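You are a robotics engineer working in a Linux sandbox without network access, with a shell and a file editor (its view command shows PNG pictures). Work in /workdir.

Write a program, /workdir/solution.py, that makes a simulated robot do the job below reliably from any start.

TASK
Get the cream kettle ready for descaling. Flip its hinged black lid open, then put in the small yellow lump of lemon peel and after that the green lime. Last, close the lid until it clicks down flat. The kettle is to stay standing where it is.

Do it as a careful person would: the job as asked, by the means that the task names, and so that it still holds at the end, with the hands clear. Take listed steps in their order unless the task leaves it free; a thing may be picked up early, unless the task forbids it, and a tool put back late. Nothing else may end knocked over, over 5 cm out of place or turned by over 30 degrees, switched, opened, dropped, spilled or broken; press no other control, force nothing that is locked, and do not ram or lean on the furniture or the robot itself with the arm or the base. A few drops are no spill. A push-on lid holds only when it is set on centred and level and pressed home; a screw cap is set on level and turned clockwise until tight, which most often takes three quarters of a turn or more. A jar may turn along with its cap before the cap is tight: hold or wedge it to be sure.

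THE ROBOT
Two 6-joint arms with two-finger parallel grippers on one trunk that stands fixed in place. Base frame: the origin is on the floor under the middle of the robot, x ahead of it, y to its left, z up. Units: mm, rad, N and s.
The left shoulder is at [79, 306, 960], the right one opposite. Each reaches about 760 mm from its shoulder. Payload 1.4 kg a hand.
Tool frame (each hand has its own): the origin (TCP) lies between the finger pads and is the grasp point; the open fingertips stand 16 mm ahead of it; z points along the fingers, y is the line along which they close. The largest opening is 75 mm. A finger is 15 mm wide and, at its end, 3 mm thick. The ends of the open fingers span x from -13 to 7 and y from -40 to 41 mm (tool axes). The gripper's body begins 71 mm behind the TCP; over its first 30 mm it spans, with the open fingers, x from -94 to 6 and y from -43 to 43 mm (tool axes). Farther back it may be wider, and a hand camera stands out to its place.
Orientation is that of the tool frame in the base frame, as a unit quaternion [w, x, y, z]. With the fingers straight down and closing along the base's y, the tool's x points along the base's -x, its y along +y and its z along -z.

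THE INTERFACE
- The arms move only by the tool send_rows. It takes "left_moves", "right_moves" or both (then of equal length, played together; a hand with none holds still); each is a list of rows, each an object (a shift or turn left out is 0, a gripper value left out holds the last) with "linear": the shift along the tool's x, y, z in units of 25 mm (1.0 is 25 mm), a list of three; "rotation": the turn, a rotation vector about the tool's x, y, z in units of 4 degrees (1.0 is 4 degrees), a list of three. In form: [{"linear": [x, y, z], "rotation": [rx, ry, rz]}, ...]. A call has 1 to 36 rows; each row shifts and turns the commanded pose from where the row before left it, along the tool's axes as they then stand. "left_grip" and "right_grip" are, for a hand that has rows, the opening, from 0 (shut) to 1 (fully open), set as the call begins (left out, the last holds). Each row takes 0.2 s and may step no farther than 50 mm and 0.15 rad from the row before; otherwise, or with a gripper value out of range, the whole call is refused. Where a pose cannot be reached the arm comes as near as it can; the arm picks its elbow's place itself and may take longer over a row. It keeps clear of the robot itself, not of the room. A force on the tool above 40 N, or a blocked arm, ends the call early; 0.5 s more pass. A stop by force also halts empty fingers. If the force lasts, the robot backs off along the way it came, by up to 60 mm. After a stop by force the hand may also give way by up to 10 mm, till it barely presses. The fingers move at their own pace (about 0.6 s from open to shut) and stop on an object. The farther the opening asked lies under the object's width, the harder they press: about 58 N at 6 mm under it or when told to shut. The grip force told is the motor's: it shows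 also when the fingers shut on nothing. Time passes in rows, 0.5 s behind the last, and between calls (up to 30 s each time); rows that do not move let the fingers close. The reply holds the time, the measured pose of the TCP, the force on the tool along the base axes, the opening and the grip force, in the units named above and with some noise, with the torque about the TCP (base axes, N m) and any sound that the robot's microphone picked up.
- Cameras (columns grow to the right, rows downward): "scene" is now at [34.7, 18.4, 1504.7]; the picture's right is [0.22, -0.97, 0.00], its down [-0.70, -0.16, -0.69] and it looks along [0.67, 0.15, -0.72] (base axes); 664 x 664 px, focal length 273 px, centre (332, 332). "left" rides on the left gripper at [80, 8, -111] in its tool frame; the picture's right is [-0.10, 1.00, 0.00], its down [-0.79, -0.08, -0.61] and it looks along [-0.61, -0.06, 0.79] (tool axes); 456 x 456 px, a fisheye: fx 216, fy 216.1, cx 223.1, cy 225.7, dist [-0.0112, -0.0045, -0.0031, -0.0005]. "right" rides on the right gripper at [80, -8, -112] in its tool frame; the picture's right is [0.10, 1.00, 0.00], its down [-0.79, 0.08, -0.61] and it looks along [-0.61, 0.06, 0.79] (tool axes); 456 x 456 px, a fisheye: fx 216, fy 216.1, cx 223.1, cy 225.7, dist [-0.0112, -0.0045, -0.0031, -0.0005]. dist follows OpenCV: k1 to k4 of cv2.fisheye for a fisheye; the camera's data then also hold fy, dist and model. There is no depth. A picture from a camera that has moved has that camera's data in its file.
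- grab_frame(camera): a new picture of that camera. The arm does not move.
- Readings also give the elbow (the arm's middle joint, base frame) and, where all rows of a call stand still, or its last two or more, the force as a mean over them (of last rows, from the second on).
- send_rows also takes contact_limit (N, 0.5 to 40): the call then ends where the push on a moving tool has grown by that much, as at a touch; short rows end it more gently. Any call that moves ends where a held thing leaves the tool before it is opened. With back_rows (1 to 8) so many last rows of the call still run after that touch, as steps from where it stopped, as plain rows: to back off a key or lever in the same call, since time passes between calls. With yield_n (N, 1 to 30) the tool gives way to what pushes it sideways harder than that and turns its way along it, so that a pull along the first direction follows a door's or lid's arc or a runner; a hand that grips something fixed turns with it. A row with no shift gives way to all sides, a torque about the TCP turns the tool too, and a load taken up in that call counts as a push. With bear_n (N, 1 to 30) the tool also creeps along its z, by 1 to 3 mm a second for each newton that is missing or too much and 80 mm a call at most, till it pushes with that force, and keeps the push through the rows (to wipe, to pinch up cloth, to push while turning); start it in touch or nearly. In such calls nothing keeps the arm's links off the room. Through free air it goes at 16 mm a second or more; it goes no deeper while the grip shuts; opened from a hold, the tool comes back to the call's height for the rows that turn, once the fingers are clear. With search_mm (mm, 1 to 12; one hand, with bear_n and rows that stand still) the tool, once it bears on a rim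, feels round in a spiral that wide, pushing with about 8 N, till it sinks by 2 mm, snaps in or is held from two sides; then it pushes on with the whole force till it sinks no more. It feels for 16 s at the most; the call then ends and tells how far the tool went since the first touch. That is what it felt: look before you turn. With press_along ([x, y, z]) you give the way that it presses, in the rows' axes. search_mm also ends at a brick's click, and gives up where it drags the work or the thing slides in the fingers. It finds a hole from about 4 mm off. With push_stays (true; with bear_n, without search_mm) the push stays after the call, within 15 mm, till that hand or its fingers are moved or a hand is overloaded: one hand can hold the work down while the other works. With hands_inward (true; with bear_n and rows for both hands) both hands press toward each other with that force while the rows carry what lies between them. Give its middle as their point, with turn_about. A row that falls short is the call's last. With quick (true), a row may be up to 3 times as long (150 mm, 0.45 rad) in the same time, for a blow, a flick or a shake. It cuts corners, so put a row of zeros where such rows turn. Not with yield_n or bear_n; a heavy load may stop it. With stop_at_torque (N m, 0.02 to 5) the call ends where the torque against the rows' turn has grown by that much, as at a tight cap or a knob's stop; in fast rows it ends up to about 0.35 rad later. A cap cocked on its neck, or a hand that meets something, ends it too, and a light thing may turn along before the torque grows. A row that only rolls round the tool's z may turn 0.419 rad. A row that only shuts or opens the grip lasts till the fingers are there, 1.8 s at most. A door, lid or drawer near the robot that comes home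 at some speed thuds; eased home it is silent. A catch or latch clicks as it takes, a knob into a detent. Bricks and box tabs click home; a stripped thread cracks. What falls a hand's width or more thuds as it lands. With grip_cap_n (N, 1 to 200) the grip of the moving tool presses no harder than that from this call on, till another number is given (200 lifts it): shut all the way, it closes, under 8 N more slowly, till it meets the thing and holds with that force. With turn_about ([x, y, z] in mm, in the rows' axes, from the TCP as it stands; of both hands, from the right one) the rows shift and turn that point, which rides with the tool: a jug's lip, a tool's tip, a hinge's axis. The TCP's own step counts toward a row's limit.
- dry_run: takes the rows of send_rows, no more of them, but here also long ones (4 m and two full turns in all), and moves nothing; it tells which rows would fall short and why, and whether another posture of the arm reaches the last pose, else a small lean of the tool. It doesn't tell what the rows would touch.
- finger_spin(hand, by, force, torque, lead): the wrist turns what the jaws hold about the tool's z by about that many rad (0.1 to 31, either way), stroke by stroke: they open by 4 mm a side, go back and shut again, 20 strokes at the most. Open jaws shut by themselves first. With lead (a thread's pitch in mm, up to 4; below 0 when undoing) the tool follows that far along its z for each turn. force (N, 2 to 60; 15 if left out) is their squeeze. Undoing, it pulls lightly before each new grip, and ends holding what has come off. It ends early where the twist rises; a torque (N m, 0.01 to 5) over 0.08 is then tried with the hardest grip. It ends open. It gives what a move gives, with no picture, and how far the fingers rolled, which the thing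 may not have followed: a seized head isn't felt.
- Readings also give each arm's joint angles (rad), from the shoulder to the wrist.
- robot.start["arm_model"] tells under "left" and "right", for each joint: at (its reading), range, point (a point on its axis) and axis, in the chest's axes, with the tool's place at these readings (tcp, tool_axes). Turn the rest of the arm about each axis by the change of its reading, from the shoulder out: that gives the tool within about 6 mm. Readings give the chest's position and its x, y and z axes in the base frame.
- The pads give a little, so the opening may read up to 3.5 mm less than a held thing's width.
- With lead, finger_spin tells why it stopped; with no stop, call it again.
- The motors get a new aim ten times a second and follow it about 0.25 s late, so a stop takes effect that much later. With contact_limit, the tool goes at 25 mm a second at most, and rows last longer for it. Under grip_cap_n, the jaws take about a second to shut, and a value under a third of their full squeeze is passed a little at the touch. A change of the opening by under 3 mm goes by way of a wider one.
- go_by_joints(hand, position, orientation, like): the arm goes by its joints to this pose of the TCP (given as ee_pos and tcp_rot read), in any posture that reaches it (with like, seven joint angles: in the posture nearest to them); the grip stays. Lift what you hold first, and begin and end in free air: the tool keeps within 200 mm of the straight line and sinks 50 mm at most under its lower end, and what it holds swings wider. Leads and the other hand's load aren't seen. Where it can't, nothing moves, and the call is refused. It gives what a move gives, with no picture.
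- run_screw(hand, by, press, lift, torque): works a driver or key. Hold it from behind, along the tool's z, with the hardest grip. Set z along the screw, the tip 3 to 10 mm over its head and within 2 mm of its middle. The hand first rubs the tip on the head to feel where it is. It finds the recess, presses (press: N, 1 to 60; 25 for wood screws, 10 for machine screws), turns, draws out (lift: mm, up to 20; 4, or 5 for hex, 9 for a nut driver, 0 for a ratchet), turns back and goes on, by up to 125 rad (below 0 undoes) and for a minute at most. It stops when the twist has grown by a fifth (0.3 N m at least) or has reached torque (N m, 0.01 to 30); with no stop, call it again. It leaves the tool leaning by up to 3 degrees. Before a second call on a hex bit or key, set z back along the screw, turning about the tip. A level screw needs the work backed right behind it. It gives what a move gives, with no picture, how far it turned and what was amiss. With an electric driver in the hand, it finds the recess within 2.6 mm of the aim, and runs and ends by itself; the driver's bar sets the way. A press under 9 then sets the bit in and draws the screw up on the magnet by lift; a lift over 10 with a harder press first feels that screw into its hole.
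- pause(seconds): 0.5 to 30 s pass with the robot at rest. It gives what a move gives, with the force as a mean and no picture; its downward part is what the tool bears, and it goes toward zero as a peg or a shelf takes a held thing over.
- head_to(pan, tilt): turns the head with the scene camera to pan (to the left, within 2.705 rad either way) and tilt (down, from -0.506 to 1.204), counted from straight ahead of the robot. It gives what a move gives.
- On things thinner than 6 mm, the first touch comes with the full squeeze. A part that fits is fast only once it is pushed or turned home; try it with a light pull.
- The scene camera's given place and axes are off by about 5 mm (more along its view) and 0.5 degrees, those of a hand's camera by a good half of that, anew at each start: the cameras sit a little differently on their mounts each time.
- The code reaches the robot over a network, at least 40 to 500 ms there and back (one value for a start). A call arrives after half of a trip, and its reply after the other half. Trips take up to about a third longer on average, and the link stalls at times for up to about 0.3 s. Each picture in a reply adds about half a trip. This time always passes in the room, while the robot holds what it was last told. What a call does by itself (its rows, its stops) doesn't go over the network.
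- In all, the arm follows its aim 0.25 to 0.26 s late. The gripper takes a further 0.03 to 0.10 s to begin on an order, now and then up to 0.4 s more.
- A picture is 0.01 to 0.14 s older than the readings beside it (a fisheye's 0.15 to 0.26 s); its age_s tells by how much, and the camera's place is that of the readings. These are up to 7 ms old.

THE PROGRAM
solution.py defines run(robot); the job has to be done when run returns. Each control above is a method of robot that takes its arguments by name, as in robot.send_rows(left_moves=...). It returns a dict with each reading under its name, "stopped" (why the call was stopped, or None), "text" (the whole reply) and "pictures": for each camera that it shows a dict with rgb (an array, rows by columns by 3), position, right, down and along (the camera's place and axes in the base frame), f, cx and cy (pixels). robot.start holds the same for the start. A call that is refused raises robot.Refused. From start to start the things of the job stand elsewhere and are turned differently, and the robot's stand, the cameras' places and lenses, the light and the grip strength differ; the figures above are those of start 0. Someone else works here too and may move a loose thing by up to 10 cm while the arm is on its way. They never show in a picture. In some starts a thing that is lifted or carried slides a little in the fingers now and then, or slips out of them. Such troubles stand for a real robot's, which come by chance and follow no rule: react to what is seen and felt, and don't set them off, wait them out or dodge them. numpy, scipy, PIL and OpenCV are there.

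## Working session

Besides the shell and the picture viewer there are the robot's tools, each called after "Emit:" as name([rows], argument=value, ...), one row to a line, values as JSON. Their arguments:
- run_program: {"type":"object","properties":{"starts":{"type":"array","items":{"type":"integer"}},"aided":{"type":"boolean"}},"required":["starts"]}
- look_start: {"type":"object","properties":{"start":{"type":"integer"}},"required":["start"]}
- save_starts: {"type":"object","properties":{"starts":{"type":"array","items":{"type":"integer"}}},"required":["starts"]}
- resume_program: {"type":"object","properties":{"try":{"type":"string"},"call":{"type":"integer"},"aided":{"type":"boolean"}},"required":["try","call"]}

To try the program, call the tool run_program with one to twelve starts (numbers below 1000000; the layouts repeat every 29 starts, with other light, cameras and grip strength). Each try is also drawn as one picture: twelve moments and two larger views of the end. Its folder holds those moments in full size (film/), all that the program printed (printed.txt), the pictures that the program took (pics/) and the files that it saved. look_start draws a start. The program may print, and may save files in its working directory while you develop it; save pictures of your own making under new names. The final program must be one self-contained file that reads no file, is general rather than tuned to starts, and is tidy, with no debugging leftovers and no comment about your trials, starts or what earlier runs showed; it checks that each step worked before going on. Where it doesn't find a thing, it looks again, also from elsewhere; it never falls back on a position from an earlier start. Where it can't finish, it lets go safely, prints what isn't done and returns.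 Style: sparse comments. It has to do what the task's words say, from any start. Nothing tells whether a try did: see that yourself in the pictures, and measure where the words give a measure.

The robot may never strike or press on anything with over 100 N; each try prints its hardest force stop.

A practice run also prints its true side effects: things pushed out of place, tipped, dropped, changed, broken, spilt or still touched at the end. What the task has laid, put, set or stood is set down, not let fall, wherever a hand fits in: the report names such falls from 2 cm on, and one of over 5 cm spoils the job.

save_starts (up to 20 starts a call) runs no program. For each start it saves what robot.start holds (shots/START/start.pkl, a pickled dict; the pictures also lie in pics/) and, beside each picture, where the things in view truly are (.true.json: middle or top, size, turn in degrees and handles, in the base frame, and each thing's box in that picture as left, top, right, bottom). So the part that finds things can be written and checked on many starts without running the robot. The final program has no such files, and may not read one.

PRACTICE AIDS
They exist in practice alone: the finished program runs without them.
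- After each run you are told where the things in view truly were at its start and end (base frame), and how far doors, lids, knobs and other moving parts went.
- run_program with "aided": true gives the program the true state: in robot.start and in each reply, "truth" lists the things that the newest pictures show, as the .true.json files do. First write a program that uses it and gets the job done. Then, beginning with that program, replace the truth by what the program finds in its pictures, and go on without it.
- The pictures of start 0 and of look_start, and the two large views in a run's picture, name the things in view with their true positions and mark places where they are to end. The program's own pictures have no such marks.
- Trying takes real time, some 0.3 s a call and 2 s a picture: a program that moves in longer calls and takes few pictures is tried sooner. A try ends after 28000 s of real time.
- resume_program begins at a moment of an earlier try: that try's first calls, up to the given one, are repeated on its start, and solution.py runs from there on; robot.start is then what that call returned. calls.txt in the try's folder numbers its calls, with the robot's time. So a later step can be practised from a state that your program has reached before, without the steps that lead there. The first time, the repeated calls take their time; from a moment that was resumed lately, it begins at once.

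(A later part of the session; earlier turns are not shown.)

```bash
cd /workdir; cat dev/base.py dev/view.py dev/t_scene.py dev/t_plan.py dev/summ.py; python3 dev/summ.py
```

```text
import numpy as np, cv2, pickle, os, time
from scipy.spatial.transform import Rotation as Rot
np.set_printoptions(precision=2,suppress=True,linewidth=170)
UP=np.array([0,0,1.])
def rotv(v): return Rot.from_rotvec(v).as_matrix()
def unit(v): v=np.asarray(v,float); return v/np.linalg.norm(v)
def rz(a): return rotv([0,0,a])
def ry(a): return rotv([0,a,0])
LEVEL=np.array([[0,0,1.],[0,1,0],[-1,0,0]])
def aim(az,pitch,roll=0): return rz(az)@ry(pitch)@LEVEL@rz(roll)
def quat(q): return Rot.from_quat([q[1],q[2],q[3],q[0]]).as_matrix()
LO=np.array([-2.58,-1.535,0.035,-1.535,-1.535,-2.059]);HI=np.array([2.58,2.059,3.054,1.535,1.535,2.059])
FA=np.hypot(245,60);FO=np.arctan2(60,245)
def fk(sy,q):
    az,sh,el,wp,wy,ro=q
    S=sh+el+wp
    r=20+264*np.sin(sh)+FA*np.sin(sh+el-FO)+74*np.sin(S); z=960+264*np.cos(sh)+FA*np.cos(sh+el-FO)+74*np.cos(S)
    R=rz(az)@ry(S-np.pi/2)@rz(wy)@LEVEL@rz(ro)
    return np.array([60+r*np.cos(az),sy*300+r*np.sin(az),z])+R@[44,0,166.3],R
def ik(sy,p,R):
    W=p-R@[44,0,166.3]-[60,sy*300,960]
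    az=np.arctan2(W[1],W[0]); M=rz(-az)@R
    wy=np.arcsin(np.clip(M[1,2],-1,1)); S=np.arctan2(M[0,2],M[2,2])%(2*np.pi)
    ro=np.arctan2(M[1,0],M[1,1])
    r=np.hypot(W[0],W[1])-20-74*np.sin(S); z=W[2]-74*np.cos(S); d=np.hypot(r,z)
    c=(d*d-264**2-FA**2)/(2*264*FA)
    if abs(c)>1: return None
    b=np.arccos(c); sh=np.arctan2(r,z)-np.arctan2(FA*np.sin(b),264+FA*c); el=b+FO
    q=np.array([az,sh,el,S-sh-el,wy,ro])
    return q if np.all(q>LO) and np.all(q<HI) else None
class Arm:
    def __init__(s,robot,side,log):
        s.r=robot;s.side=side;s.sy=1 if side=='left' else -1;s.log=log
        s.take(robot.start);s.p,s.R=s.mp.copy(),s.mR.copy()
    def take(s,o):
        s.o=o;s.mp=np.array(o[s.side+'_ee_pos']);s.mR=quat(o[s.side+'_tcp_rot'])
    def show(s,tag=''):
        o=s.o;d=s.side
        print(tag,d,'t',o['time'],'cmd',s.p,'err',s.mp-s.p,'rot',np.degrees(Rot.from_matrix(s.mR@s.R.T).as_rotvec()),'F',o[d+'_force'],'w',o[d+'_grip_width'],o[d+'_grip_force'],'stop',o['stopped'],list(o['pictures']),[l for l in o['text'].split('\n') if not l.startswith(('left','right','time','chest','head'))])
    def rows(s,poses,hold=0,tag='',grip=None,**kw):
        rows=[];p,R=s.p,s.R
        for p2,R2 in poses:
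            rows.append(dict(linear=(R.T@(p2-p)/25).tolist(),rotation=(Rot.from_matrix(R.T@R2).as_rotvec()/np.radians(4)).tolist()));p,R=p2,R2
        rows+=[dict(linear=[0,0,0])]*hold
        if grip is not None: kw[s.side+'_grip']=grip
        for i in range(0,len(rows),36):
            o=s.r.send_rows(**{s.side+'_moves':rows[i:i+36]},**kw);s.take(o);s.log.append((tag,o))
            if o['stopped']: break
        s.p,s.R=p,R
        s.show(tag)
        if o['stopped']: s.p,s.R=s.mp.copy(),s.mR.copy()
        return o
    def line(s,p,R=None,step=30,**kw):
        R=s.R if R is None else R;p=np.asarray(p,float)
        v=Rot.from_matrix(s.R.T@R).as_rotvec()
        n=int(max(1,np.ceil(np.linalg.norm(p-s.p)/step),np.ceil(np.linalg.norm(v)/0.12)))
        return s.rows([(s.p+(p-s.p)*t,s.R@rotv(v*t)) for t in np.arange(1,n+1)/n],**kw)
    def joint(s,p,R,**kw):
        q0=ik(s.sy,s.p,s.R);q1=ik(s.sy,np.asarray(p,float),R)
        n=2
        while True:
            P=[fk(s.sy,q0+(q1-q0)*t) for t in np.arange(0,n+1)/n]
            if all(np.linalg.norm(a[0]-b[0])<40 and Rot.from_matrix(a[1].T@b[1]).magnitude()<0.13 for a,b in zip(P,P[1:])): break
            n+=1
        return s.rows(P[1:],**kw)
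def truth(o,name):
    for t in o['truth']:
        if t['name']==name: return t
def camR(c): return np.array([c['right'],c['down'],c['along']],float)
def proj_cam(c,X):
    X=np.asarray(X,float)
    if 'dist' in c:
        r=np.hypot(X[...,0],X[...,1])+1e-9;t=np.arctan2(r,X[...,2]);k=c['dist'];t2=t*t
        s=t*(1+t2*(k[0]+t2*(k[1]+t2*(k[2]+t2*k[3]))))/r
    else: s=1/X[...,2]
    return np.stack([c['cx']+c['f']*s*X[...,0],c['cy']+c.get('fy',c['f'])*s*X[...,1]],-1)
def proj(c,P): return proj_cam(c,(np.asarray(P,float)-c['position'])@camR(c).T)
def ray(c,uv):
    uv=np.asarray(uv,float);x=(uv[...,0]-c['cx'])/c['f'];y=(uv[...,1]-c['cy'])/c.get('fy',c['f'])
    if 'dist' in c:
        d=np.hypot(x,y)+1e-9;t=d.copy();k=c['dist']
        for _ in range(8): t2=t*t;t=d/(1+t2*(k[0]+t2*(k[1]+t2*(k[2]+t2*k[3]))))
        v=np.stack([x/d*np.sin(t),y/d*np.sin(t),np.cos(t)],-1)
    else:
        v=np.stack([x,y,np.ones_like(x)],-1);v/=np.linalg.norm(v,axis=-1,keepdims=True)
    return v@camR(c)
import sys,cv2,numpy as np,glob,os
# view.py out.png size cols file[:x0,y0,x1,y1] ...   hand pictures are turned upright
out=sys.argv[1];sz=int(sys.argv[2]);cols=int(sys.argv[3]);T=[]
for a in sys.argv[4:]:
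    f,_,c=a.partition(':')
    for g in sorted(glob.glob(f)):
        im=cv2.imread(g)
        if 'left' in g or 'right' in g: im=im[::-1,::-1]
        if c: x0,y0,x1,y1=map(int,c.split(','));im=im[y0:y1,x0:x1]
        im=cv2.resize(np.ascontiguousarray(im),(sz,sz),interpolation=cv2.INTER_CUBIC)
        cv2.putText(im,os.path.basename(g)[:-4],(5,20),0,0.6,(0,255,255),2);T.append(im)
while len(T)%cols:T.append(np.zeros_like(T[0]))
cv2.imwrite(out,np.vstack([np.hstack(T[j:j+cols]) for j in range(0,len(T),cols)]))
import sys,pickle,json,time,glob
exec(''.join(open(f).read() for f in ['src/a_head.py','src/b_vision.py']))
np.set_printoptions(precision=1,suppress=True,linewidth=170)
def draw(fit,k=4,half=80,up=False):
    points,part,pixels,normals,miss,w=fit.debug
    c=np.round((pixels.min(0)+pixels.max(0))/2).astype(int)
    M=np.array([[k,0,k*(half-c[0])],[0,k,k*(half-c[1])]],float)
    im=cv2.warpAffine(fit.picture.rgb[:,:,::-1].astype(np.uint8),M,(2*half*k,2*half*k),flags=cv2.INTER_CUBIC)
    for p,m,ww in zip(pixels,miss,w):
        cv2.circle(im,tuple(np.round(M@[p[0],p[1],1]).astype(int)),1,(0,255,0) if abs(m)<1.3 and ww>.3 else (0,0,255),-1)
    return np.ascontiguousarray(im[::-1,::-1]) if up else im
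def true_kettle(things):
    t={x['name']:x for x in things};k=t['kettle'];y=k['yaw']*DEG
    return Kettle(np.array(k['centre'])-[31*np.cos(y),31*np.sin(y),98],y,t['kettle lid']['now']*DEG if 'kettle lid' in t else 0)
def wrap(a): return (a+np.pi)%(2*np.pi)-np.pi
def sheet(T,cols,f='dev/v.png'):
    T=list(T)
    while len(T)%cols:T.append(np.zeros_like(T[0]))
    cv2.imwrite(f,np.vstack([np.hstack(T[j:j+cols]) for j in range(0,len(T),cols)]))
if __name__=='__main__':
    T=[];E=[]
    for i in range(29):
        s=pickle.load(open(f'shots/{i}/start.pkl','rb'));tk=true_kettle(json.load(open(f'shots/{i}/pics/000_scene.true.json'))['things'])
        t0=time.time();fit=find_kettle(Picture(s['pictures']['scene']))
        e=np.r_[fit.kettle.foot+fit.x[:3]-tk.foot,wrap(fit.kettle.yaw+fit.x[5]-tk.yaw)/DEG];E.append(e)
        print(i,e,round(fit.lid/DEG),round(fit.quality,2),round(time.time()-t0,1),end=' | ' if i%3!=2 else '\n')
        if i in(3,6,14,19,4,21): T.append(draw(fit))
    print('\n',np.mean(E,0),np.std(E,0));sheet(T,3)
exec(open('dev/t_scene.py').read().split("if __name__")[0]);exec(open('src/c_plan.py').read())
class Th:
    def __init__(s,t): s.centre=np.array(t['centre']);s.size=np.array(t['size']);s.yaw=t['yaw']*DEG
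def room_of(i):
    things=json.load(open(f'shots/{i}/pics/000_scene.true.json'))['things']
    r=Room();r.kettle=true_kettle(things);r.things={t['name']:Th(t) for t in things if t['name'] in('lime','lemon peel','carrot end')}
    return r
def ang(R): 
    M=R;h=np.arctan2(M[1,2],M[0,2]);p=-np.arcsin(M[2,2]);L=aim(h,p).T@R
    return np.round(np.degrees([h,p,np.arctan2(L[1,0],L[0,0])])).astype(int).tolist()
if __name__=='__main__':
  for i in map(int,sys.argv[1:]) if len(sys.argv)>1 else range(29):
    r=room_of(i);t0=time.time();s=f'{i} yaw {r.kettle.yaw/DEG:.0f} '
    a=cheapest(plan_knob(r,sd,LID_OPEN) for sd in SIDES)
    s+=f'knob {a.cost:.1f} '+(f'{a.side[0]} {np.round(np.array(a.hold[:3])/DEG).astype(int)}' if a.cost<99 else '')
    if a.cost>1.5:
        b=cheapest(plan_two_hands(r,sd) for sd in SIDES)
        s+=f' two {b.cost:.1f} '+(f'{b.lift.side[0]} {np.round(np.array(b.lift.hold[:3])/DEG).astype(int)} {ang(b.axes)}' if b.cost<99 else '')
    r.kettle.lid=LID_OPEN
    if a.cost>1.5:
        b=cheapest(plan_hook(r,sd) for sd in SIDES);s+=f' hook {b.cost:.1f} '+(f'{b.side[0]} {np.array(b.hook)/DEG}' if b.cost<99 else '')
    for n,sd in(('lemon peel','left'),('lime','right')):
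        b=plan_pick(r,sd,n);s+=f' | {b.cost:.1f} '+(f'{ang(b.axes)[1:]} {b.opening:.0f}' if b.cost<99 else '')
        b=plan_drop(r,sd,r.things[n].size,np.array([0,0,6.]));s+=f' drop {b.cost:.1f} '+(f'{ang(b.axes)} h{b.place[2]-RIM:.0f}' if b.cost<99 else '')
    print(s,f'{time.time()-t0:.0f}s')
import json,pickle,numpy as np
for i in range(29):
    t={}
    for c in ['scene','left','right']:
        for x in json.load(open(f'shots/{i}/pics/000_{c}.true.json'))['things']:
            if x['name'] not in t: t[x['name']]=x
    s=pickle.load(open(f'shots/{i}/start.pkl','rb'))
    k=t['kettle'];l=t['kettle lid']
    print(i,'K',k['centre'],k['size'],k['yaw'],'lid',l['centre'],l['handles'],l['pivot'],l['axis'],l['shut_open'])
    print('    ',[(n,t[n]['centre'],t[n].get('size'),t[n].get('yaw'),'box' in t[n]) for n in t if n not in('kettle','kettle lid')])
    print('    ',s['left_ee_pos'],s['right_ee_pos'],s['head pan, tilt'],s['chest position'],s['pictures']['scene']['position'],s['pictures']['scene']['f'],s['pictures']['scene']['rgb'].shape)
0 K [540.0, 169.0, 1012.0] [219.0, 156.0, 196.0] 90.0 lid [539.0, 141.0, 1113.0] [[540.0, 125.0, 1136.0]] [540.0, 200.0, 1113.0] [-1.0, 0.0, 0.0] [0.0, 82.0]
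     [('lemon peel', [687.0, 300.0, 925.0], [32.0, 32.0, 22.0], -94.0, True), ('lime', [455.0, -43.0, 937.0], [59.0, 48.0, 46.0], 169.0, True), ('carrot end', [460.0, -142.0, 925.0], [32.0, 32.0, 22.0], 0.0, True), ('kettle switch', [637.0, 193.0, 936.0], None, None, False), ('top snack drawer', [585.0, 115.0, 746.0], None, None, True)]
     [377.9, 408.9, 884.3] [292.7, -377.6, 884.3] [0.225, 0.806] [-0.0, 0.0, 960.0] [  34.7   18.4 1504.7] 272.6 (664, 664, 3)
1 K [557.0, -55.0, 1012.0] [219.0, 156.0, 196.0] 81.0 lid [552.0, -83.0, 1113.0] [[550.0, -99.0, 1136.0]] [561.0, -25.0, 1113.0] [-0.99, 0.15, 0.0] [0.0, 82.0]
     [('lemon peel', [583.0, 133.0, 925.0], [32.0, 32.0, 22.0], 171.0, True), ('lime', [660.0, -266.0, 937.0], [59.0, 48.0, 46.0], -73.0, True), ('carrot end', [409.0, -320.0, 925.0], [32.0, 32.0, 22.0], 0.0, True), ('top snack drawer', [585.0, 115.0, 746.0], None, None, True)]
     [300.0, 246.2, 885.2] [292.5, -377.7, 884.3] [0.101, 0.794] [-0.2, -0.1, 960.0] [  37.     8.4 1505.7] 267.5 (664, 664, 3)
2 K [540.0, 165.0, 1012.0] [219.0, 156.0, 196.0] 90.0 lid [539.0, 137.0, 1113.0] [[540.0, 121.0, 1136.0]] [540.0, 196.0, 1113.0] [-1.0, 0.0, 0.0] [0.0, 82.0]
     [('lemon peel', [661.0, 289.0, 925.0], [32.0, 32.0, 22.0], -175.0, True), ('lime', [528.0, -16.0, 937.0], [59.0, 48.0, 46.0], -157.0, True), ('carrot end', [460.0, -146.0, 925.0], [32.0, 32.0, 22.0], 0.0, True), ('top snack drawer', [585.0, 115.0, 746.0], None, None, True)]
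     [295.8, 245.6, 891.4] [293.7, -378.3, 884.5] [0.225, 0.88] [0.1, 0.1, 960.0] [  30.9   17.6 1498.9] 289.9 (664, 664, 3)
3 K [412.0, -89.0, 1012.0] [219.0, 156.0, 196.0] -94.0 lid [414.0, -61.0, 1113.0] [[415.0, -45.0, 1136.0]] [410.0, -119.0, 1113.0] [1.0, -0.07, 0.0] [0.0, 82.0]
     [('lemon peel', [510.0, 208.0, 925.0], [32.0, 32.0, 22.0], 170.0, True), ('lime', [646.0, -239.0, 937.0], [59.0, 48.0, 46.0], -38.0, True), ('carrot end', [460.0, -362.0, 925.0], [32.0, 32.0, 22.0], 0.0, True), ('kettle switch', [314.0, -107.0, 936.0], None, None, True), ('top snack drawer', [585.0, 115.0, 746.0], None, None, True)]
     [378.5, 408.8, 886.7] [292.6, -378.1, 884.6] [-0.129, 1.035] [-0.0, 0.1, 959.9] [  22.7   -8.9 1487.4] 269.0 (664, 664, 3)
4 K [529.0, 5.0, 1012.0] [219.0, 156.0, 196.0] 5.0 lid [501.0, 3.0, 1113.0] [[485.0, 1.0, 1136.0]] [559.0, 7.0, 1113.0] [-0.08, 1.0, 0.0] [0.0, 82.0]
     [('lemon peel', [530.0, 138.0, 925.0], [32.0, 32.0, 22.0], 88.0, True), ('lime', [609.0, -224.0, 937.0], [59.0, 48.0, 46.0], -155.0, True), ('carrot end', [460.0, -231.0, 925.0], [32.0, 32.0, 22.0], 0.0, True), ('top snack drawer', [585.0, 65.0, 746.0], None, None, True), ('kettle switch', [561.0, -90.0, 936.0], None, None, True)]
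     [298.5, 246.4, 887.4] [290.2, -376.4, 884.4] [-0.161, 0.712] [-0.0, -0.1, 960.1] [  40.   -13.9 1512.8] 324.6 (664, 664, 3)
5 K [488.0, -120.0, 1012.0] [219.0, 156.0, 196.0] -4.0 lid [460.0, -118.0, 1113.0] [[444.0, -117.0, 1136.0]] [518.0, -123.0, 1113.0] [0.07, 1.0, 0.0] [0.0, 82.0]
     [('lemon peel', [579.0, 57.0, 925.0], [32.0, 32.0, 22.0], 164.0, True), ('lime', [553.0, -383.0, 937.0], [59.0, 48.0, 46.0], -6.0, True), ('carrot end', [350.0, -370.0, 925.0], [32.0, 32.0, 22.0], 0.0, True), ('kettle switch', [505.0, -218.0, 936.0], None, None, True), ('top snack drawer', [535.0, 65.0, 746.0], None, None, True)]
     [306.0, 300.7, 1033.1] [236.9, -462.4, 1034.4] [-0.168, 0.859] [-0.0, 0.0, 960.0] [  32.9  -13.4 1500.6] 262.1 (664, 664, 3)
6 K [466.0, 77.0, 1012.0] [219.0, 156.0, 196.0] 57.0 lid [450.0, 54.0, 1113.0] [[442.0, 40.0, 1136.0]] [482.0, 103.0, 1113.0] [-0.84, 0.54, 0.0] [0.0, 82.0]
     [('lemon peel', [567.0, 307.0, 925.0], [32.0, 32.0, 22.0], 130.0, True), ('lime', [680.0, -194.0, 937.0], [59.0, 48.0, 46.0], 97.0, True), ('carrot end', [460.0, -215.0, 925.0], [32.0, 32.0, 22.0], 0.0, True), ('top snack drawer', [585.0, 165.0, 746.0], None, None, True), ('kettle switch', [560.0, 45.0, 936.0], None, None, False)]
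     [292.6, 377.9, 884.2] [289.7, -374.6, 884.2] [0.019, 0.862] [-0.2, 0.0, 960.1] [3.3900e+01 1.4000e+00 1.5002e+03] 342.7 (664, 664, 3)
7 K [558.0, -66.0, 1012.0] [219.0, 156.0, 196.0] -136.0 lid [579.0, -47.0, 1113.0] [[590.0, -35.0, 1136.0]] [537.0, -87.0, 1113.0] [0.7, -0.72, 0.0] [0.0, 82.0]
     [('lemon peel', [677.0, 252.0, 925.0], [32.0, 32.0, 22.0], -126.0, True), ('lime', [678.0, -276.0, 937.0], [59.0, 48.0, 46.0], 124.0, True), ('carrot end', [560.0, -264.0, 925.0], [32.0, 32.0, 22.0], 0.0, True), ('kettle switch', [474.0, -14.0, 936.0], None, None, True), ('top snack drawer', [685.0, 115.0, 746.0], None, None, True)]
     [397.5, 301.5, 886.5] [397.1, -299.9, 885.3] [-0.11, 0.78] [-0.0, -0.1, 960.1] [  37.5   -9.3 1506.9] 317.7 (664, 664, 3)
8 K [596.0, 41.0, 1012.0] [219.0, 156.0, 196.0] -150.0 lid [620.0, 55.0, 1113.0] [[634.0, 63.0, 1136.0]] [570.0, 27.0, 1113.0] [0.49, -0.87, 0.0] [0.0, 82.0]
     [('lemon peel', [546.0, 286.0, 925.0], [32.0, 32.0, 22.0], -80.0, True), ('lime', [689.0, -277.0, 937.0], [59.0, 48.0, 46.0], -72.0, True), ('carrot end', [560.0, -242.0, 925.0], [32.0, 32.0, 22.0], 0.0, True), ('kettle switch', [527.0, 114.0, 936.0], None, None, True), ('top snack drawer', [685.0, 115.0, 746.0], None, None, True)]
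     [397.1, 297.4, 888.7] [398.5, -300.5, 886.9] [-0.016, 0.773] [0.2, 0.0, 959.9] [ 3.8400e+01 -1.3000e+00  1.5075e+03] 335.9 (664, 664, 3)
9 K [433.0, 123.0, 1012.0] [219.0, 156.0, 196.0] 117.0 lid [445.0, 98.0, 1113.0] [[453.0, 84.0, 1136.0]] [419.0, 150.0, 1113.0] [-0.89, -0.46, 0.0] [0.0, 82.0]
     [('lemon peel', [549.0, 301.0, 925.0], [32.0, 32.0, 22.0], 74.0, True), ('lime', [554.0, -195.0, 937.0], [59.0, 48.0, 46.0], -93.0, True), ('kettle switch', [507.0, 189.0, 936.0], None, None, True), ('carrot end', [351.0, -270.0, 925.0], [32.0, 32.0, 22.0], 0.0, True), ('top snack drawer', [535.0, 165.0, 746.0], None, None, True)]
     [306.8, 297.8, 1032.7] [236.7, -462.9, 1034.7] [0.129, 0.749] [0.0, 0.1, 960.0] [  38.8   11.  1509.6] 288.1 (664, 664, 3)
10 K [552.0, -35.0, 1012.0] [219.0, 156.0, 196.0] 167.0 lid [580.0, -42.0, 1113.0] [[596.0, -45.0, 1136.0]] [523.0, -28.0, 1113.0] [-0.23, -0.97, 0.0] [0.0, 82.0]
     [('lemon peel', [610.0, 156.0, 925.0], [32.0, 32.0, 22.0], -36.0, True), ('lime', [756.0, -221.0, 937.0], [59.0, 48.0, 46.0], 82.0, True), ('kettle switch', [552.0, 65.0, 936.0], None, None, True), ('top snack drawer', [685.0, 115.0, 746.0], None, None, True)]
     [397.0, 301.5, 886.3] [397.0, -297.5, 885.0] [-0.068, 0.634] [-0.1, 0.1, 960.1] [  44.    -6.1 1519.8] 303.1 (664, 664, 3)
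11 K [595.0, 77.0, 1012.0] [219.0, 156.0, 196.0] 154.0 lid [620.0, 64.0, 1113.0] [[635.0, 57.0, 1136.0]] [568.0, 90.0, 1113.0] [-0.43, -0.9, 0.0] [0.0, 82.0]
     [('lemon peel', [573.0, 249.0, 925.0], [32.0, 32.0, 22.0], -82.0, True), ('lime', [650.0, -202.0, 937.0], [59.0, 48.0, 46.0], 26.0, True), ('carrot end', [560.0, -191.0, 925.0], [32.0, 32.0, 22.0], 0.0, True), ('kettle switch', [615.0, 174.0, 936.0], None, None, True), ('top snack drawer', [685.0, 115.0, 746.0], None, None, True)]
     [397.4, 296.9, 886.7] [397.6, -298.7, 885.6] [-0.054, 0.668] [-0.0, -0.0, 959.8] [  42.8   -4.8 1516.7] 298.3 (664, 664, 3)
12 K [515.0, -70.0, 1012.0] [219.0, 156.0, 196.0] -79.0 lid [510.0, -42.0, 1113.0] [[507.0, -26.0, 1136.0]] [521.0, -99.0, 1113.0] [0.98, 0.19, 0.0] [0.0, 82.0]
     [('lemon peel', [460.0, 103.0, 925.0], [32.0, 32.0, 22.0], -162.0, True), ('lime', [558.0, -239.0, 937.0], [59.0, 48.0, 46.0], -100.0, True), ('carrot end', [377.0, -380.0, 925.0], [32.0, 32.0, 22.0], -1.0, False), ('kettle switch', [425.0, -112.0, 936.0], None, None, True), ('top snack drawer', [585.0, 65.0, 746.0], None, None, True)]
     [378.6, 409.2, 885.9] [293.0, -377.2, 885.7] [-0.133, 0.822] [0.0, -0.0, 960.0] [  35.3  -10.9 1503.6] 268.1 (664, 664, 3)
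13 K [518.0, 44.0, 1012.0] [219.0, 156.0, 196.0] -170.0 lid [546.0, 49.0, 1113.0] [[562.0, 52.0, 1136.0]] [488.0, 39.0, 1113.0] [0.18, -0.98, 0.0] [0.0, 82.0]
     [('lemon peel', [589.0, 190.0, 925.0], [32.0, 32.0, 22.0], 68.0, True), ('lime', [446.0, -148.0, 937.0], [59.0, 48.0, 46.0], 11.0, True), ('carrot end', [406.0, -270.0, 925.0], [32.0, 32.0, 22.0], 0.0, True), ('kettle switch', [477.0, 135.0, 936.0], None, None, True), ('top snack drawer', [585.0, 165.0, 746.0], None, None, True)]
     [292.8, 377.9, 884.7] [293.3, -378.4, 884.5] [-0.099, 0.679] [-0.1, 0.2, 959.9] [  42.1   -8.8 1515.7] 314.8 (664, 664, 3)
14 K [435.0, 51.0, 1012.0] [219.0, 156.0, 196.0] -86.0 lid [434.0, 79.0, 1113.0] [[432.0, 95.0, 1136.0]] [437.0, 21.0, 1113.0] [1.0, 0.07, 0.0] [0.0, 82.0]
     [('lemon peel', [378.0, 228.0, 925.0], [32.0, 32.0, 22.0], -115.0, True), ('lime', [530.0, -216.0, 937.0], [59.0, 48.0, 46.0], -164.0, True), ('kettle switch', [341.0, 20.0, 936.0], None, None, True), ('carrot end', [410.0, -209.0, 925.0], [32.0, 32.0, 22.0], 0.0, True), ('top snack drawer', [535.0, 115.0, 746.0], None, None, True)]
     [306.4, 302.5, 1033.1] [238.0, -464.6, 1034.7] [-0.117, 0.829] [0.0, 0.1, 959.9] [  35.    -9.5 1502.9] 267.3 (664, 664, 3)
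15 K [595.0, -92.0, 1012.0] [219.0, 156.0, 196.0] -149.0 lid [619.0, -78.0, 1113.0] [[633.0, -69.0, 1136.0]] [569.0, -108.0, 1113.0] [0.52, -0.86, 0.0] [0.0, 82.0]
     [('lemon peel', [629.0, 256.0, 925.0], [32.0, 32.0, 22.0], 170.0, True), ('lime', [754.0, -339.0, 937.0], [59.0, 48.0, 46.0], -71.0, True), ('carrot end', [610.0, -328.0, 925.0], [32.0, 32.0, 22.0], 0.0, True), ('kettle switch', [525.0, -22.0, 936.0], None, None, True), ('top snack drawer', [735.0, 65.0, 746.0], None, None, True)]
     [398.9, 299.6, 884.9] [395.3, -299.6, 884.4] [-0.101, 0.681] [-0.2, 0.1, 960.0] [  42.    -8.9 1515.5] 344.0 (664, 664, 3)
16 K [492.0, -18.0, 1012.0] [219.0, 156.0, 196.0] -7.0 lid [464.0, -14.0, 1113.0] [[448.0, -13.0, 1136.0]] [522.0, -21.0, 1113.0] [0.12, 0.99, 0.0] [0.0, 82.0]
     [('lemon peel', [485.0, 130.0, 925.0], [32.0, 32.0, 22.0], -94.0, True), ('lime', [569.0, -155.0, 937.0], [59.0, 48.0, 46.0], 156.0, True), ('carrot end', [510.0, -269.0, 925.0], [32.0, 32.0, 22.0], 0.0, True), ('kettle switch', [505.0, -116.0, 936.0], None, None, True), ('top snack drawer', [635.0, 65.0, 746.0], None, None, True)]
     [308.5, 302.0, 884.8] [307.6, -301.7, 884.4] [0.134, 0.864] [0.1, -0.1, 959.9] [  33.    10.6 1500.1] 265.4 (664, 664, 3)
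17 K [478.0, -143.0, 1012.0] [219.0, 156.0, 196.0] 161.0 lid [505.0, -152.0, 1113.0] [[520.0, -157.0, 1136.0]] [450.0, -133.0, 1113.0] [-0.32, -0.95, 0.0] [0.0, 82.0]
     [('lemon peel', [583.0, 158.0, 925.0], [32.0, 32.0, 22.0], -145.0, True), ('lime', [503.0, -325.0, 937.0], [59.0, 48.0, 46.0], 129.0, True), ('carrot end', [410.0, -404.0, 925.0], [32.0, 32.0, 22.0], 0.0, True), ('kettle switch', [487.0, -44.0, 936.0], None, None, True), ('top snack drawer', [535.0, 115.0, 746.0], None, None, True)]
     [305.6, 300.0, 1033.4] [236.2, -462.8, 1034.7] [-0.218, 0.714] [0.0, -0.1, 959.8] [  39.   -18.8 1512.7] 295.1 (664, 664, 3)
18 K [575.0, 153.0, 1012.0] [219.0, 156.0, 196.0] -150.0 lid [599.0, 167.0, 1113.0] [[613.0, 175.0, 1136.0]] [549.0, 138.0, 1113.0] [0.5, -0.87, 0.0] [0.0, 82.0]
     [('lemon peel', [786.0, 255.0, 925.0], [32.0, 32.0, 22.0], 80.0, False), ('lime', [786.0, -132.0, 937.0], [59.0, 48.0, 46.0], -48.0, True), ('kettle switch', [506.0, 225.0, 936.0], None, None, True), ('carrot end', [560.0, -156.0, 925.0], [32.0, 32.0, 22.0], 0.0, True), ('top snack drawer', [685.0, 215.0, 746.0], None, None, True)]
     [397.5, 303.0, 886.0] [398.1, -300.8, 885.1] [0.204, 0.744] [0.0, 0.1, 960.1] [  38.    17.4 1510. ] 319.7 (664, 664, 3)
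19 K [479.0, 5.0, 1012.0] [219.0, 156.0, 196.0] 163.0 lid [506.0, -4.0, 1113.0] [[521.0, -8.0, 1136.0]] [450.0, 14.0, 1113.0] [-0.29, -0.96, 0.0] [0.0, 82.0]
     [('lemon peel', [427.0, 230.0, 925.0], [32.0, 32.0, 22.0], -110.0, True), ('lime', [612.0, -195.0, 937.0], [59.0, 48.0, 46.0], -105.0, True), ('carrot end', [460.0, -248.0, 925.0], [32.0, 32.0, 22.0], 0.0, True), ('kettle switch', [484.0, 105.0, 936.0], None, None, True), ('top snack drawer', [585.0, 115.0, 746.0], None, None, True)]
     [380.1, 408.9, 886.3] [293.0, -378.7, 884.5] [0.065, 0.895] [-0.0, 0.1, 960.1] [  31.9    4.9 1497.7] 323.9 (664, 664, 3)
20 K [478.0, 15.0, 1012.0] [219.0, 156.0, 196.0] 114.0 lid [489.0, -11.0, 1113.0] [[496.0, -26.0, 1136.0]] [466.0, 42.0, 1113.0] [-0.91, -0.41, 0.0] [0.0, 82.0]
     [('lemon peel', [476.0, 255.0, 925.0], [32.0, 32.0, 22.0], -53.0, True), ('lime', [659.0, -301.0, 937.0], [59.0, 48.0, 46.0], -112.0, True), ('carrot end', [460.0, -279.0, 925.0], [32.0, 32.0, 22.0], 0.0, True), ('kettle switch', [556.0, 76.0, 936.0], None, None, True), ('top snack drawer', [585.0, 65.0, 746.0], None, None, True)]
     [301.6, 248.0, 886.8] [289.7, -376.3, 884.3] [-0.012, 0.775] [0.3, -0.1, 960.0] [ 3.8300e+01 -1.1000e+00  1.5074e+03] 275.9 (664, 664, 3)
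21 K [469.0, 39.0, 1012.0] [219.0, 156.0, 196.0] -26.0 lid [444.0, 52.0, 1113.0] [[429.0, 59.0, 1136.0]] [496.0, 26.0, 1113.0] [0.44, 0.9, 0.0] [0.0, 82.0]
     [('lemon peel', [654.0, 176.0, 925.0], [32.0, 32.0, 22.0], 146.0, True), ('lime', [657.0, -236.0, 937.0], [59.0, 48.0, 46.0], -27.0, True), ('carrot end', [460.0, -201.0, 925.0], [32.0, 32.0, 22.0], 0.0, True), ('kettle switch', [449.0, -58.0, 936.0], None, None, True), ('top snack drawer', [585.0, 115.0, 746.0], None, None, True)]
     [380.1, 409.3, 886.6] [293.8, -374.9, 884.2] [0.112, 0.798] [0.0, 0.1, 959.9] [  36.7    9.3 1505.5] 279.6 (664, 664, 3)
22 K [627.0, -81.0, 1012.0] [219.0, 156.0, 196.0] -2.0 lid [599.0, -80.0, 1113.0] [[583.0, -80.0, 1136.0]] [657.0, -82.0, 1113.0] [0.03, 1.0, 0.0] [0.0, 82.0]
     [('lemon peel', [598.0, 137.0, 925.0], [32.0, 32.0, 22.0], -141.0, True), ('lime', [724.0, -229.0, 937.0], [59.0, 48.0, 46.0], 11.0, True), ('carrot end', [610.0, -375.0, 925.0], [32.0, 32.0, 22.0], 0.0, False), ('kettle switch', [648.0, -178.0, 936.0], None, None, True), ('top snack drawer', [735.0, -35.0, 746.0], None, None, True)]
     [397.8, 299.6, 884.9] [399.7, -300.2, 884.1] [0.01, 0.733] [0.0, -0.1, 960.1] [4.0300e+01 1.0000e+00 1.5109e+03] 263.9 (664, 664, 3)
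23 K [573.0, 47.0, 1012.0] [219.0, 156.0, 196.0] -88.0 lid [573.0, 75.0, 1113.0] [[572.0, 91.0, 1136.0]] [574.0, 17.0, 1113.0] [1.0, 0.03, 0.0] [0.0, 82.0]
     [('lemon peel', [610.0, 190.0, 925.0], [32.0, 32.0, 22.0], -178.0, True), ('lime', [754.0, -273.0, 937.0], [59.0, 48.0, 46.0], -36.0, True), ('carrot end', [558.0, -270.0, 925.0], [32.0, 32.0, 22.0], 0.0, True), ('kettle switch', [477.0, 20.0, 936.0], None, None, True), ('top snack drawer', [735.0, 165.0, 746.0], None, None, True)]
     [397.1, 302.7, 885.3] [396.9, -299.5, 884.7] [-0.061, 0.7] [0.0, 0.0, 960.1] [  41.5   -5.3 1513.8] 319.0 (664, 664, 3)
24 K [499.0, -12.0, 1012.0] [219.0, 156.0, 196.0] 3.0 lid [471.0, -13.0, 1113.0] [[455.0, -15.0, 1136.0]] [529.0, -11.0, 1113.0] [-0.05, 1.0, 0.0] [0.0, 82.0]
     [('lemon peel', [682.0, 334.0, 925.0], [32.0, 32.0, 22.0], 2.0, True), ('lime', [607.0, -150.0, 937.0], [59.0, 48.0, 46.0], 170.0, True), ('carrot end', [460.0, -201.0, 925.0], [32.0, 32.0, 22.0], 0.0, True), ('kettle switch', [529.0, -107.0, 936.0], None, None, True), ('top snack drawer', [585.0, 315.0, 746.0], None, None, False)]
     [292.5, 378.1, 885.2] [397.7, -302.8, 884.4] [-0.038, 0.731] [-0.0, 0.0, 960.1] [  40.2   -3.4 1511.1] 282.5 (664, 664, 3)
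25 K [474.0, -34.0, 1012.0] [219.0, 156.0, 196.0] 126.0 lid [490.0, -58.0, 1113.0] [[499.0, -70.0, 1136.0]] [456.0, -10.0, 1113.0] [-0.81, -0.58, 0.0] [0.0, 82.0]
     [('lemon peel', [691.0, 54.0, 925.0], [32.0, 32.0, 22.0], -11.0, True), ('lime', [538.0, -390.0, 937.0], [59.0, 48.0, 46.0], -143.0, True), ('carrot end', [460.0, -420.0, 925.0], [32.0, 32.0, 22.0], 0.0, True), ('kettle switch', [538.0, 41.0, 936.0], None, None, True), ('top snack drawer', [585.0, 65.0, 746.0], None, None, True)]
     [377.3, 408.7, 885.2] [292.9, -376.4, 884.4] [-0.08, 0.923] [-0.0, -0.1, 959.9] [  30.1   -6.2 1495.5] 251.4 (664, 664, 3)
26 K [445.0, 53.0, 1012.0] [219.0, 156.0, 196.0] -89.0 lid [445.0, 81.0, 1113.0] [[444.0, 97.0, 1136.0]] [445.0, 23.0, 1113.0] [1.0, 0.02, 0.0] [0.0, 82.0]
     [('lemon peel', [657.0, 282.0, 925.0], [32.0, 32.0, 22.0], -78.0, True), ('lime', [642.0, -206.0, 937.0], [59.0, 48.0, 46.0], 160.0, True), ('carrot end', [460.0, -197.0, 925.0], [32.0, 32.0, 22.0], 0.0, True), ('top snack drawer', [585.0, 115.0, 746.0], None, None, True), ('kettle switch', [349.0, 27.0, 936.0], None, None, True)]
     [378.2, 408.0, 885.1] [293.5, -377.0, 884.1] [-0.054, 0.707] [0.2, -0.1, 960.2] [  41.2   -4.7 1513.2] 270.6 (664, 664, 3)
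27 K [571.0, 37.0, 1012.0] [219.0, 156.0, 196.0] 55.0 lid [555.0, 14.0, 1113.0] [[545.0, 1.0, 1136.0]] [589.0, 61.0, 1113.0] [-0.81, 0.58, 0.0] [0.0, 82.0]
     [('lemon peel', [728.0, 173.0, 925.0], [32.0, 32.0, 22.0], 120.0, True), ('lime', [566.0, -240.0, 937.0], [59.0, 48.0, 46.0], 174.0, True), ('carrot end', [412.0, -168.0, 925.0], [32.0, 32.0, 22.0], -45.0, True), ('kettle switch', [664.0, 0.0, 936.0], None, None, False), ('salad spinner', [728.0, -432.0, 991.0], [240.0, 255.0, 155.0], 135.0, True)]
     [398.5, 301.3, 884.3] [293.9, -378.9, 884.6] [0.068, 0.744] [-0.1, -0.1, 959.9] [  39.5    5.9 1510. ] 255.5 (664, 664, 3)
28 K [566.0, -20.0, 1012.0] [219.0, 156.0, 196.0] 86.0 lid [564.0, -48.0, 1113.0] [[563.0, -64.0, 1136.0]] [568.0, 10.0, 1113.0] [-1.0, 0.07, 0.0] [0.0, 82.0]
     [('lemon peel', [576.0, 241.0, 925.0], [32.0, 32.0, 22.0], -131.0, True), ('lime', [695.0, -249.0, 937.0], [59.0, 48.0, 46.0], -128.0, True), ('carrot end', [560.0, -290.0, 925.0], [32.0, 32.0, 22.0], 0.0, True), ('top snack drawer', [685.0, 215.0, 746.0], None, None, True), ('kettle switch', [664.0, -2.0, 936.0], None, None, False)]
     [400.4, 303.3, 889.5] [397.0, -298.4, 884.9] [0.099, 0.707] [0.1, -0.1, 960.1] [  41.     8.7 1513.3] 344.6 (664, 664, 3)
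```

```bash
cd /workdir; ls runs runs/*/pics | head -120; python3 dev/view.py dev/v.png 664 2 shots/22/pics/000_scene.png shots/18/pics/000_scene.png; cat dev/e6.py
```

```text
runs:
003_start0
004_start0
005_start0
006_start6
007_start15
008_start0
009_start0

runs/003_start0/pics:
000_left.json
000_left.png
000_right.json
000_right.png
000_scene.json
000_scene.png
010_left.json
010_left.png
011_scene.json
011_scene.png
013_left.json
013_left.png
015_left.json
015_left.png
016_scene.json
016_scene.png

runs/004_start0/pics:
017_left.json
017_left.png
020_left.json
020_left.png
023_left.json
023_left.png
026_left.json
026_left.png
027_scene.json
027_scene.png
029_left.json
029_left.png
032_left.json
032_left.png

runs/005_start0/pics:
022_left.json
022_left.png
023_scene.json
023_scene.png
025_left.json
025_left.png
026_scene.json
026_scene.png
031_left.json
031_left.png
036_left.json
036_left.png

runs/006_start6/pics:
000_left.json
000_left.png
000_right.json
000_right.png
000_scene.json
000_scene.png

runs/007_start15/pics:
000_left.json
000_left.png
000_right.json
000_right.png
000_scene.json
000_scene.png
005_scene.json
005_scene.png
007_scene.json
007_scene.png
010_scene.json
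010_scene.png
012_scene.json
012_scene.png

runs/008_start0/pics:
031_left.json
031_left.png
033_left.json
033_left.png
036_left.json
036_left.png
038_left.json
038_left.png
043_left.json
043_left.png
044_scene.json
044_scene.png
046_left.json
046_left.png
047_scene.json
047_scene.png

runs/009_start0/pics:
054_right.json
054_right.png
056_right.json
056_right.png
059_right.json
059_right.png
061_right.json
061_right.png
066_right.json
066_right.png
067_scene.json
067_scene.png
069_right.json
069_right.png
070_scene.json
070_scene.png
075_left.json
075_left.png
077_left.json
077_left.png
def run(robot):
    log=[('start',robot.start)]
    L=Arm(robot,'left',log);A=Arm(robot,'right',log)
    def look(*cams):
        for c in cams:
            o=robot.grab_frame(camera=c);log.append(('g',o))
        print('   ',[(t['name'],t['centre']) for t in o['truth'] if t['name'] in('lime','lemon peel','kettle')])
    try:
        R=aim(0.6,np.radians(70));p=np.array([455,-43,939.])
        A.joint(p+[0,0,70],R,tag='pre');look('right')
        A.line(p,R,step=10,tag='at',hold=2);look('right')
        A.rows([],hold=6,grip=0,grip_cap_n=25,tag='grip');look('right')
        A.line(p+[-30,-30,100],R,tag='lift');look('right')
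        R=aim(.8,np.radians(25))
        A.joint([440,0,1180],R,tag='via')
        A.line([540,130,1165],R,tag='over')
        A.line([540,130,1135],R,tag='over');look('right','scene')
        A.rows([],hold=6,grip=1,tag='drop');look('right','scene')
        A.line([440,0,1200],R,tag='away');A.joint([330,-300,1200],aim(0.5,0.6),tag='ready')
        kn=np.array([541,126,1139.]);pv=np.array([541,201,1113.]);ax=np.array([-1,0,0.])
        R=aim(-0.3,np.radians(25));p0=kn-R[:,2]*5
        def arc(a,b):
            return [(pv+rotv(ax*t)@(p0-pv),rotv(ax*t)@R) for t in np.radians(np.linspace(a,b,int(abs(a-b)/2.5)+1))]
        p1,R1=arc(82,70)[0]
        L.joint(p1-R1@[15,0,70],R1,tag='pre',grip=.7);look('left')
        L.line(p1,R1,step=10,tag='at');look('left')
        L.rows([],hold=5,grip=0,grip_cap_n=10,tag='grip')
        L.rows(arc(82,10),tag='10');look('left')
        for a in (7,4,1,-2):
            L.rows(arc(a+3,a),tag=str(a));look('left');print(truth(log[-1][1],'kettle lid')['now'])
        L.rows([],hold=3,grip=.7,tag='open')
        L.line(L.p-L.R@[25,0,70],tag='back')
    finally:
        pickle.dump(log,open('log.pkl','wb'))
```

View /workdir/dev/v.png

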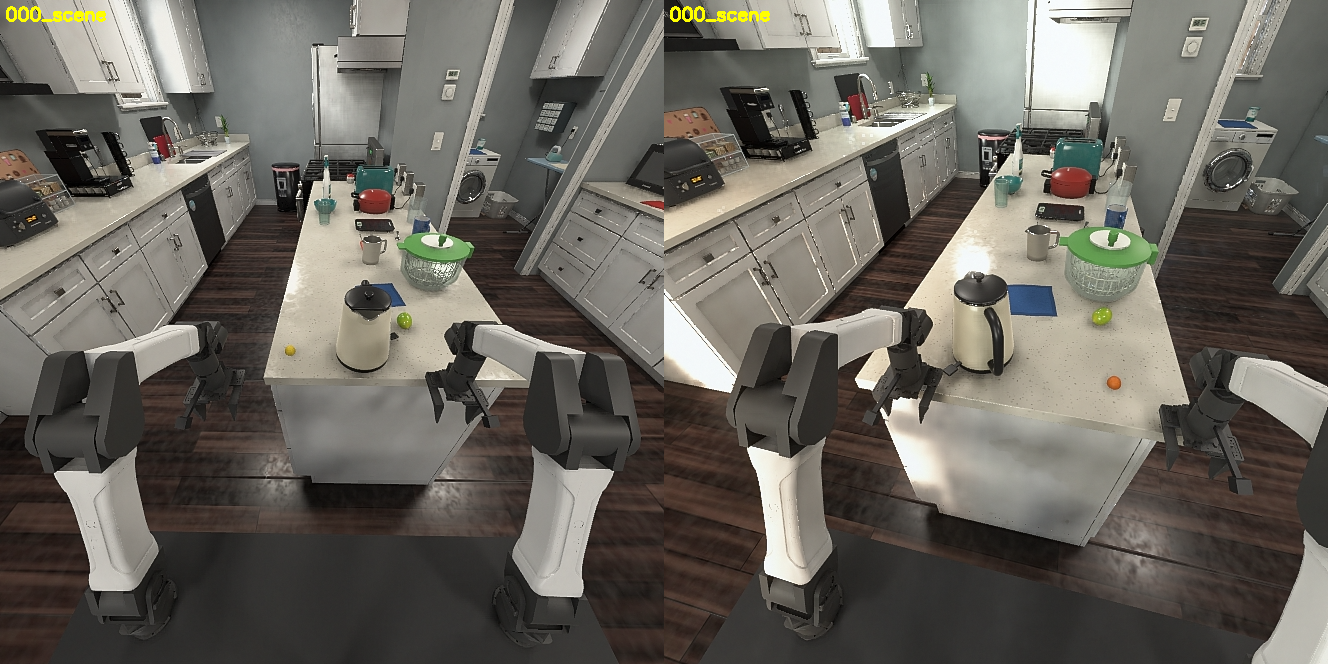

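```bash
cd /workdir; python3 dev/view.py dev/v.png 456 4 runs/003_start0/pics/01[035]_left.png runs/004_start0/pics/029_left.png runs/008_start0/pics/03[13]_left.png runs/008_start0/pics/04[3]_left.png runs/009_start0/pics/054_right.png runs/009_start0/pics/059_right.png runs/009_start0/pics/066_right.png runs/009_start0/pics/07[57]_left.png
```

```text
(no output)
```

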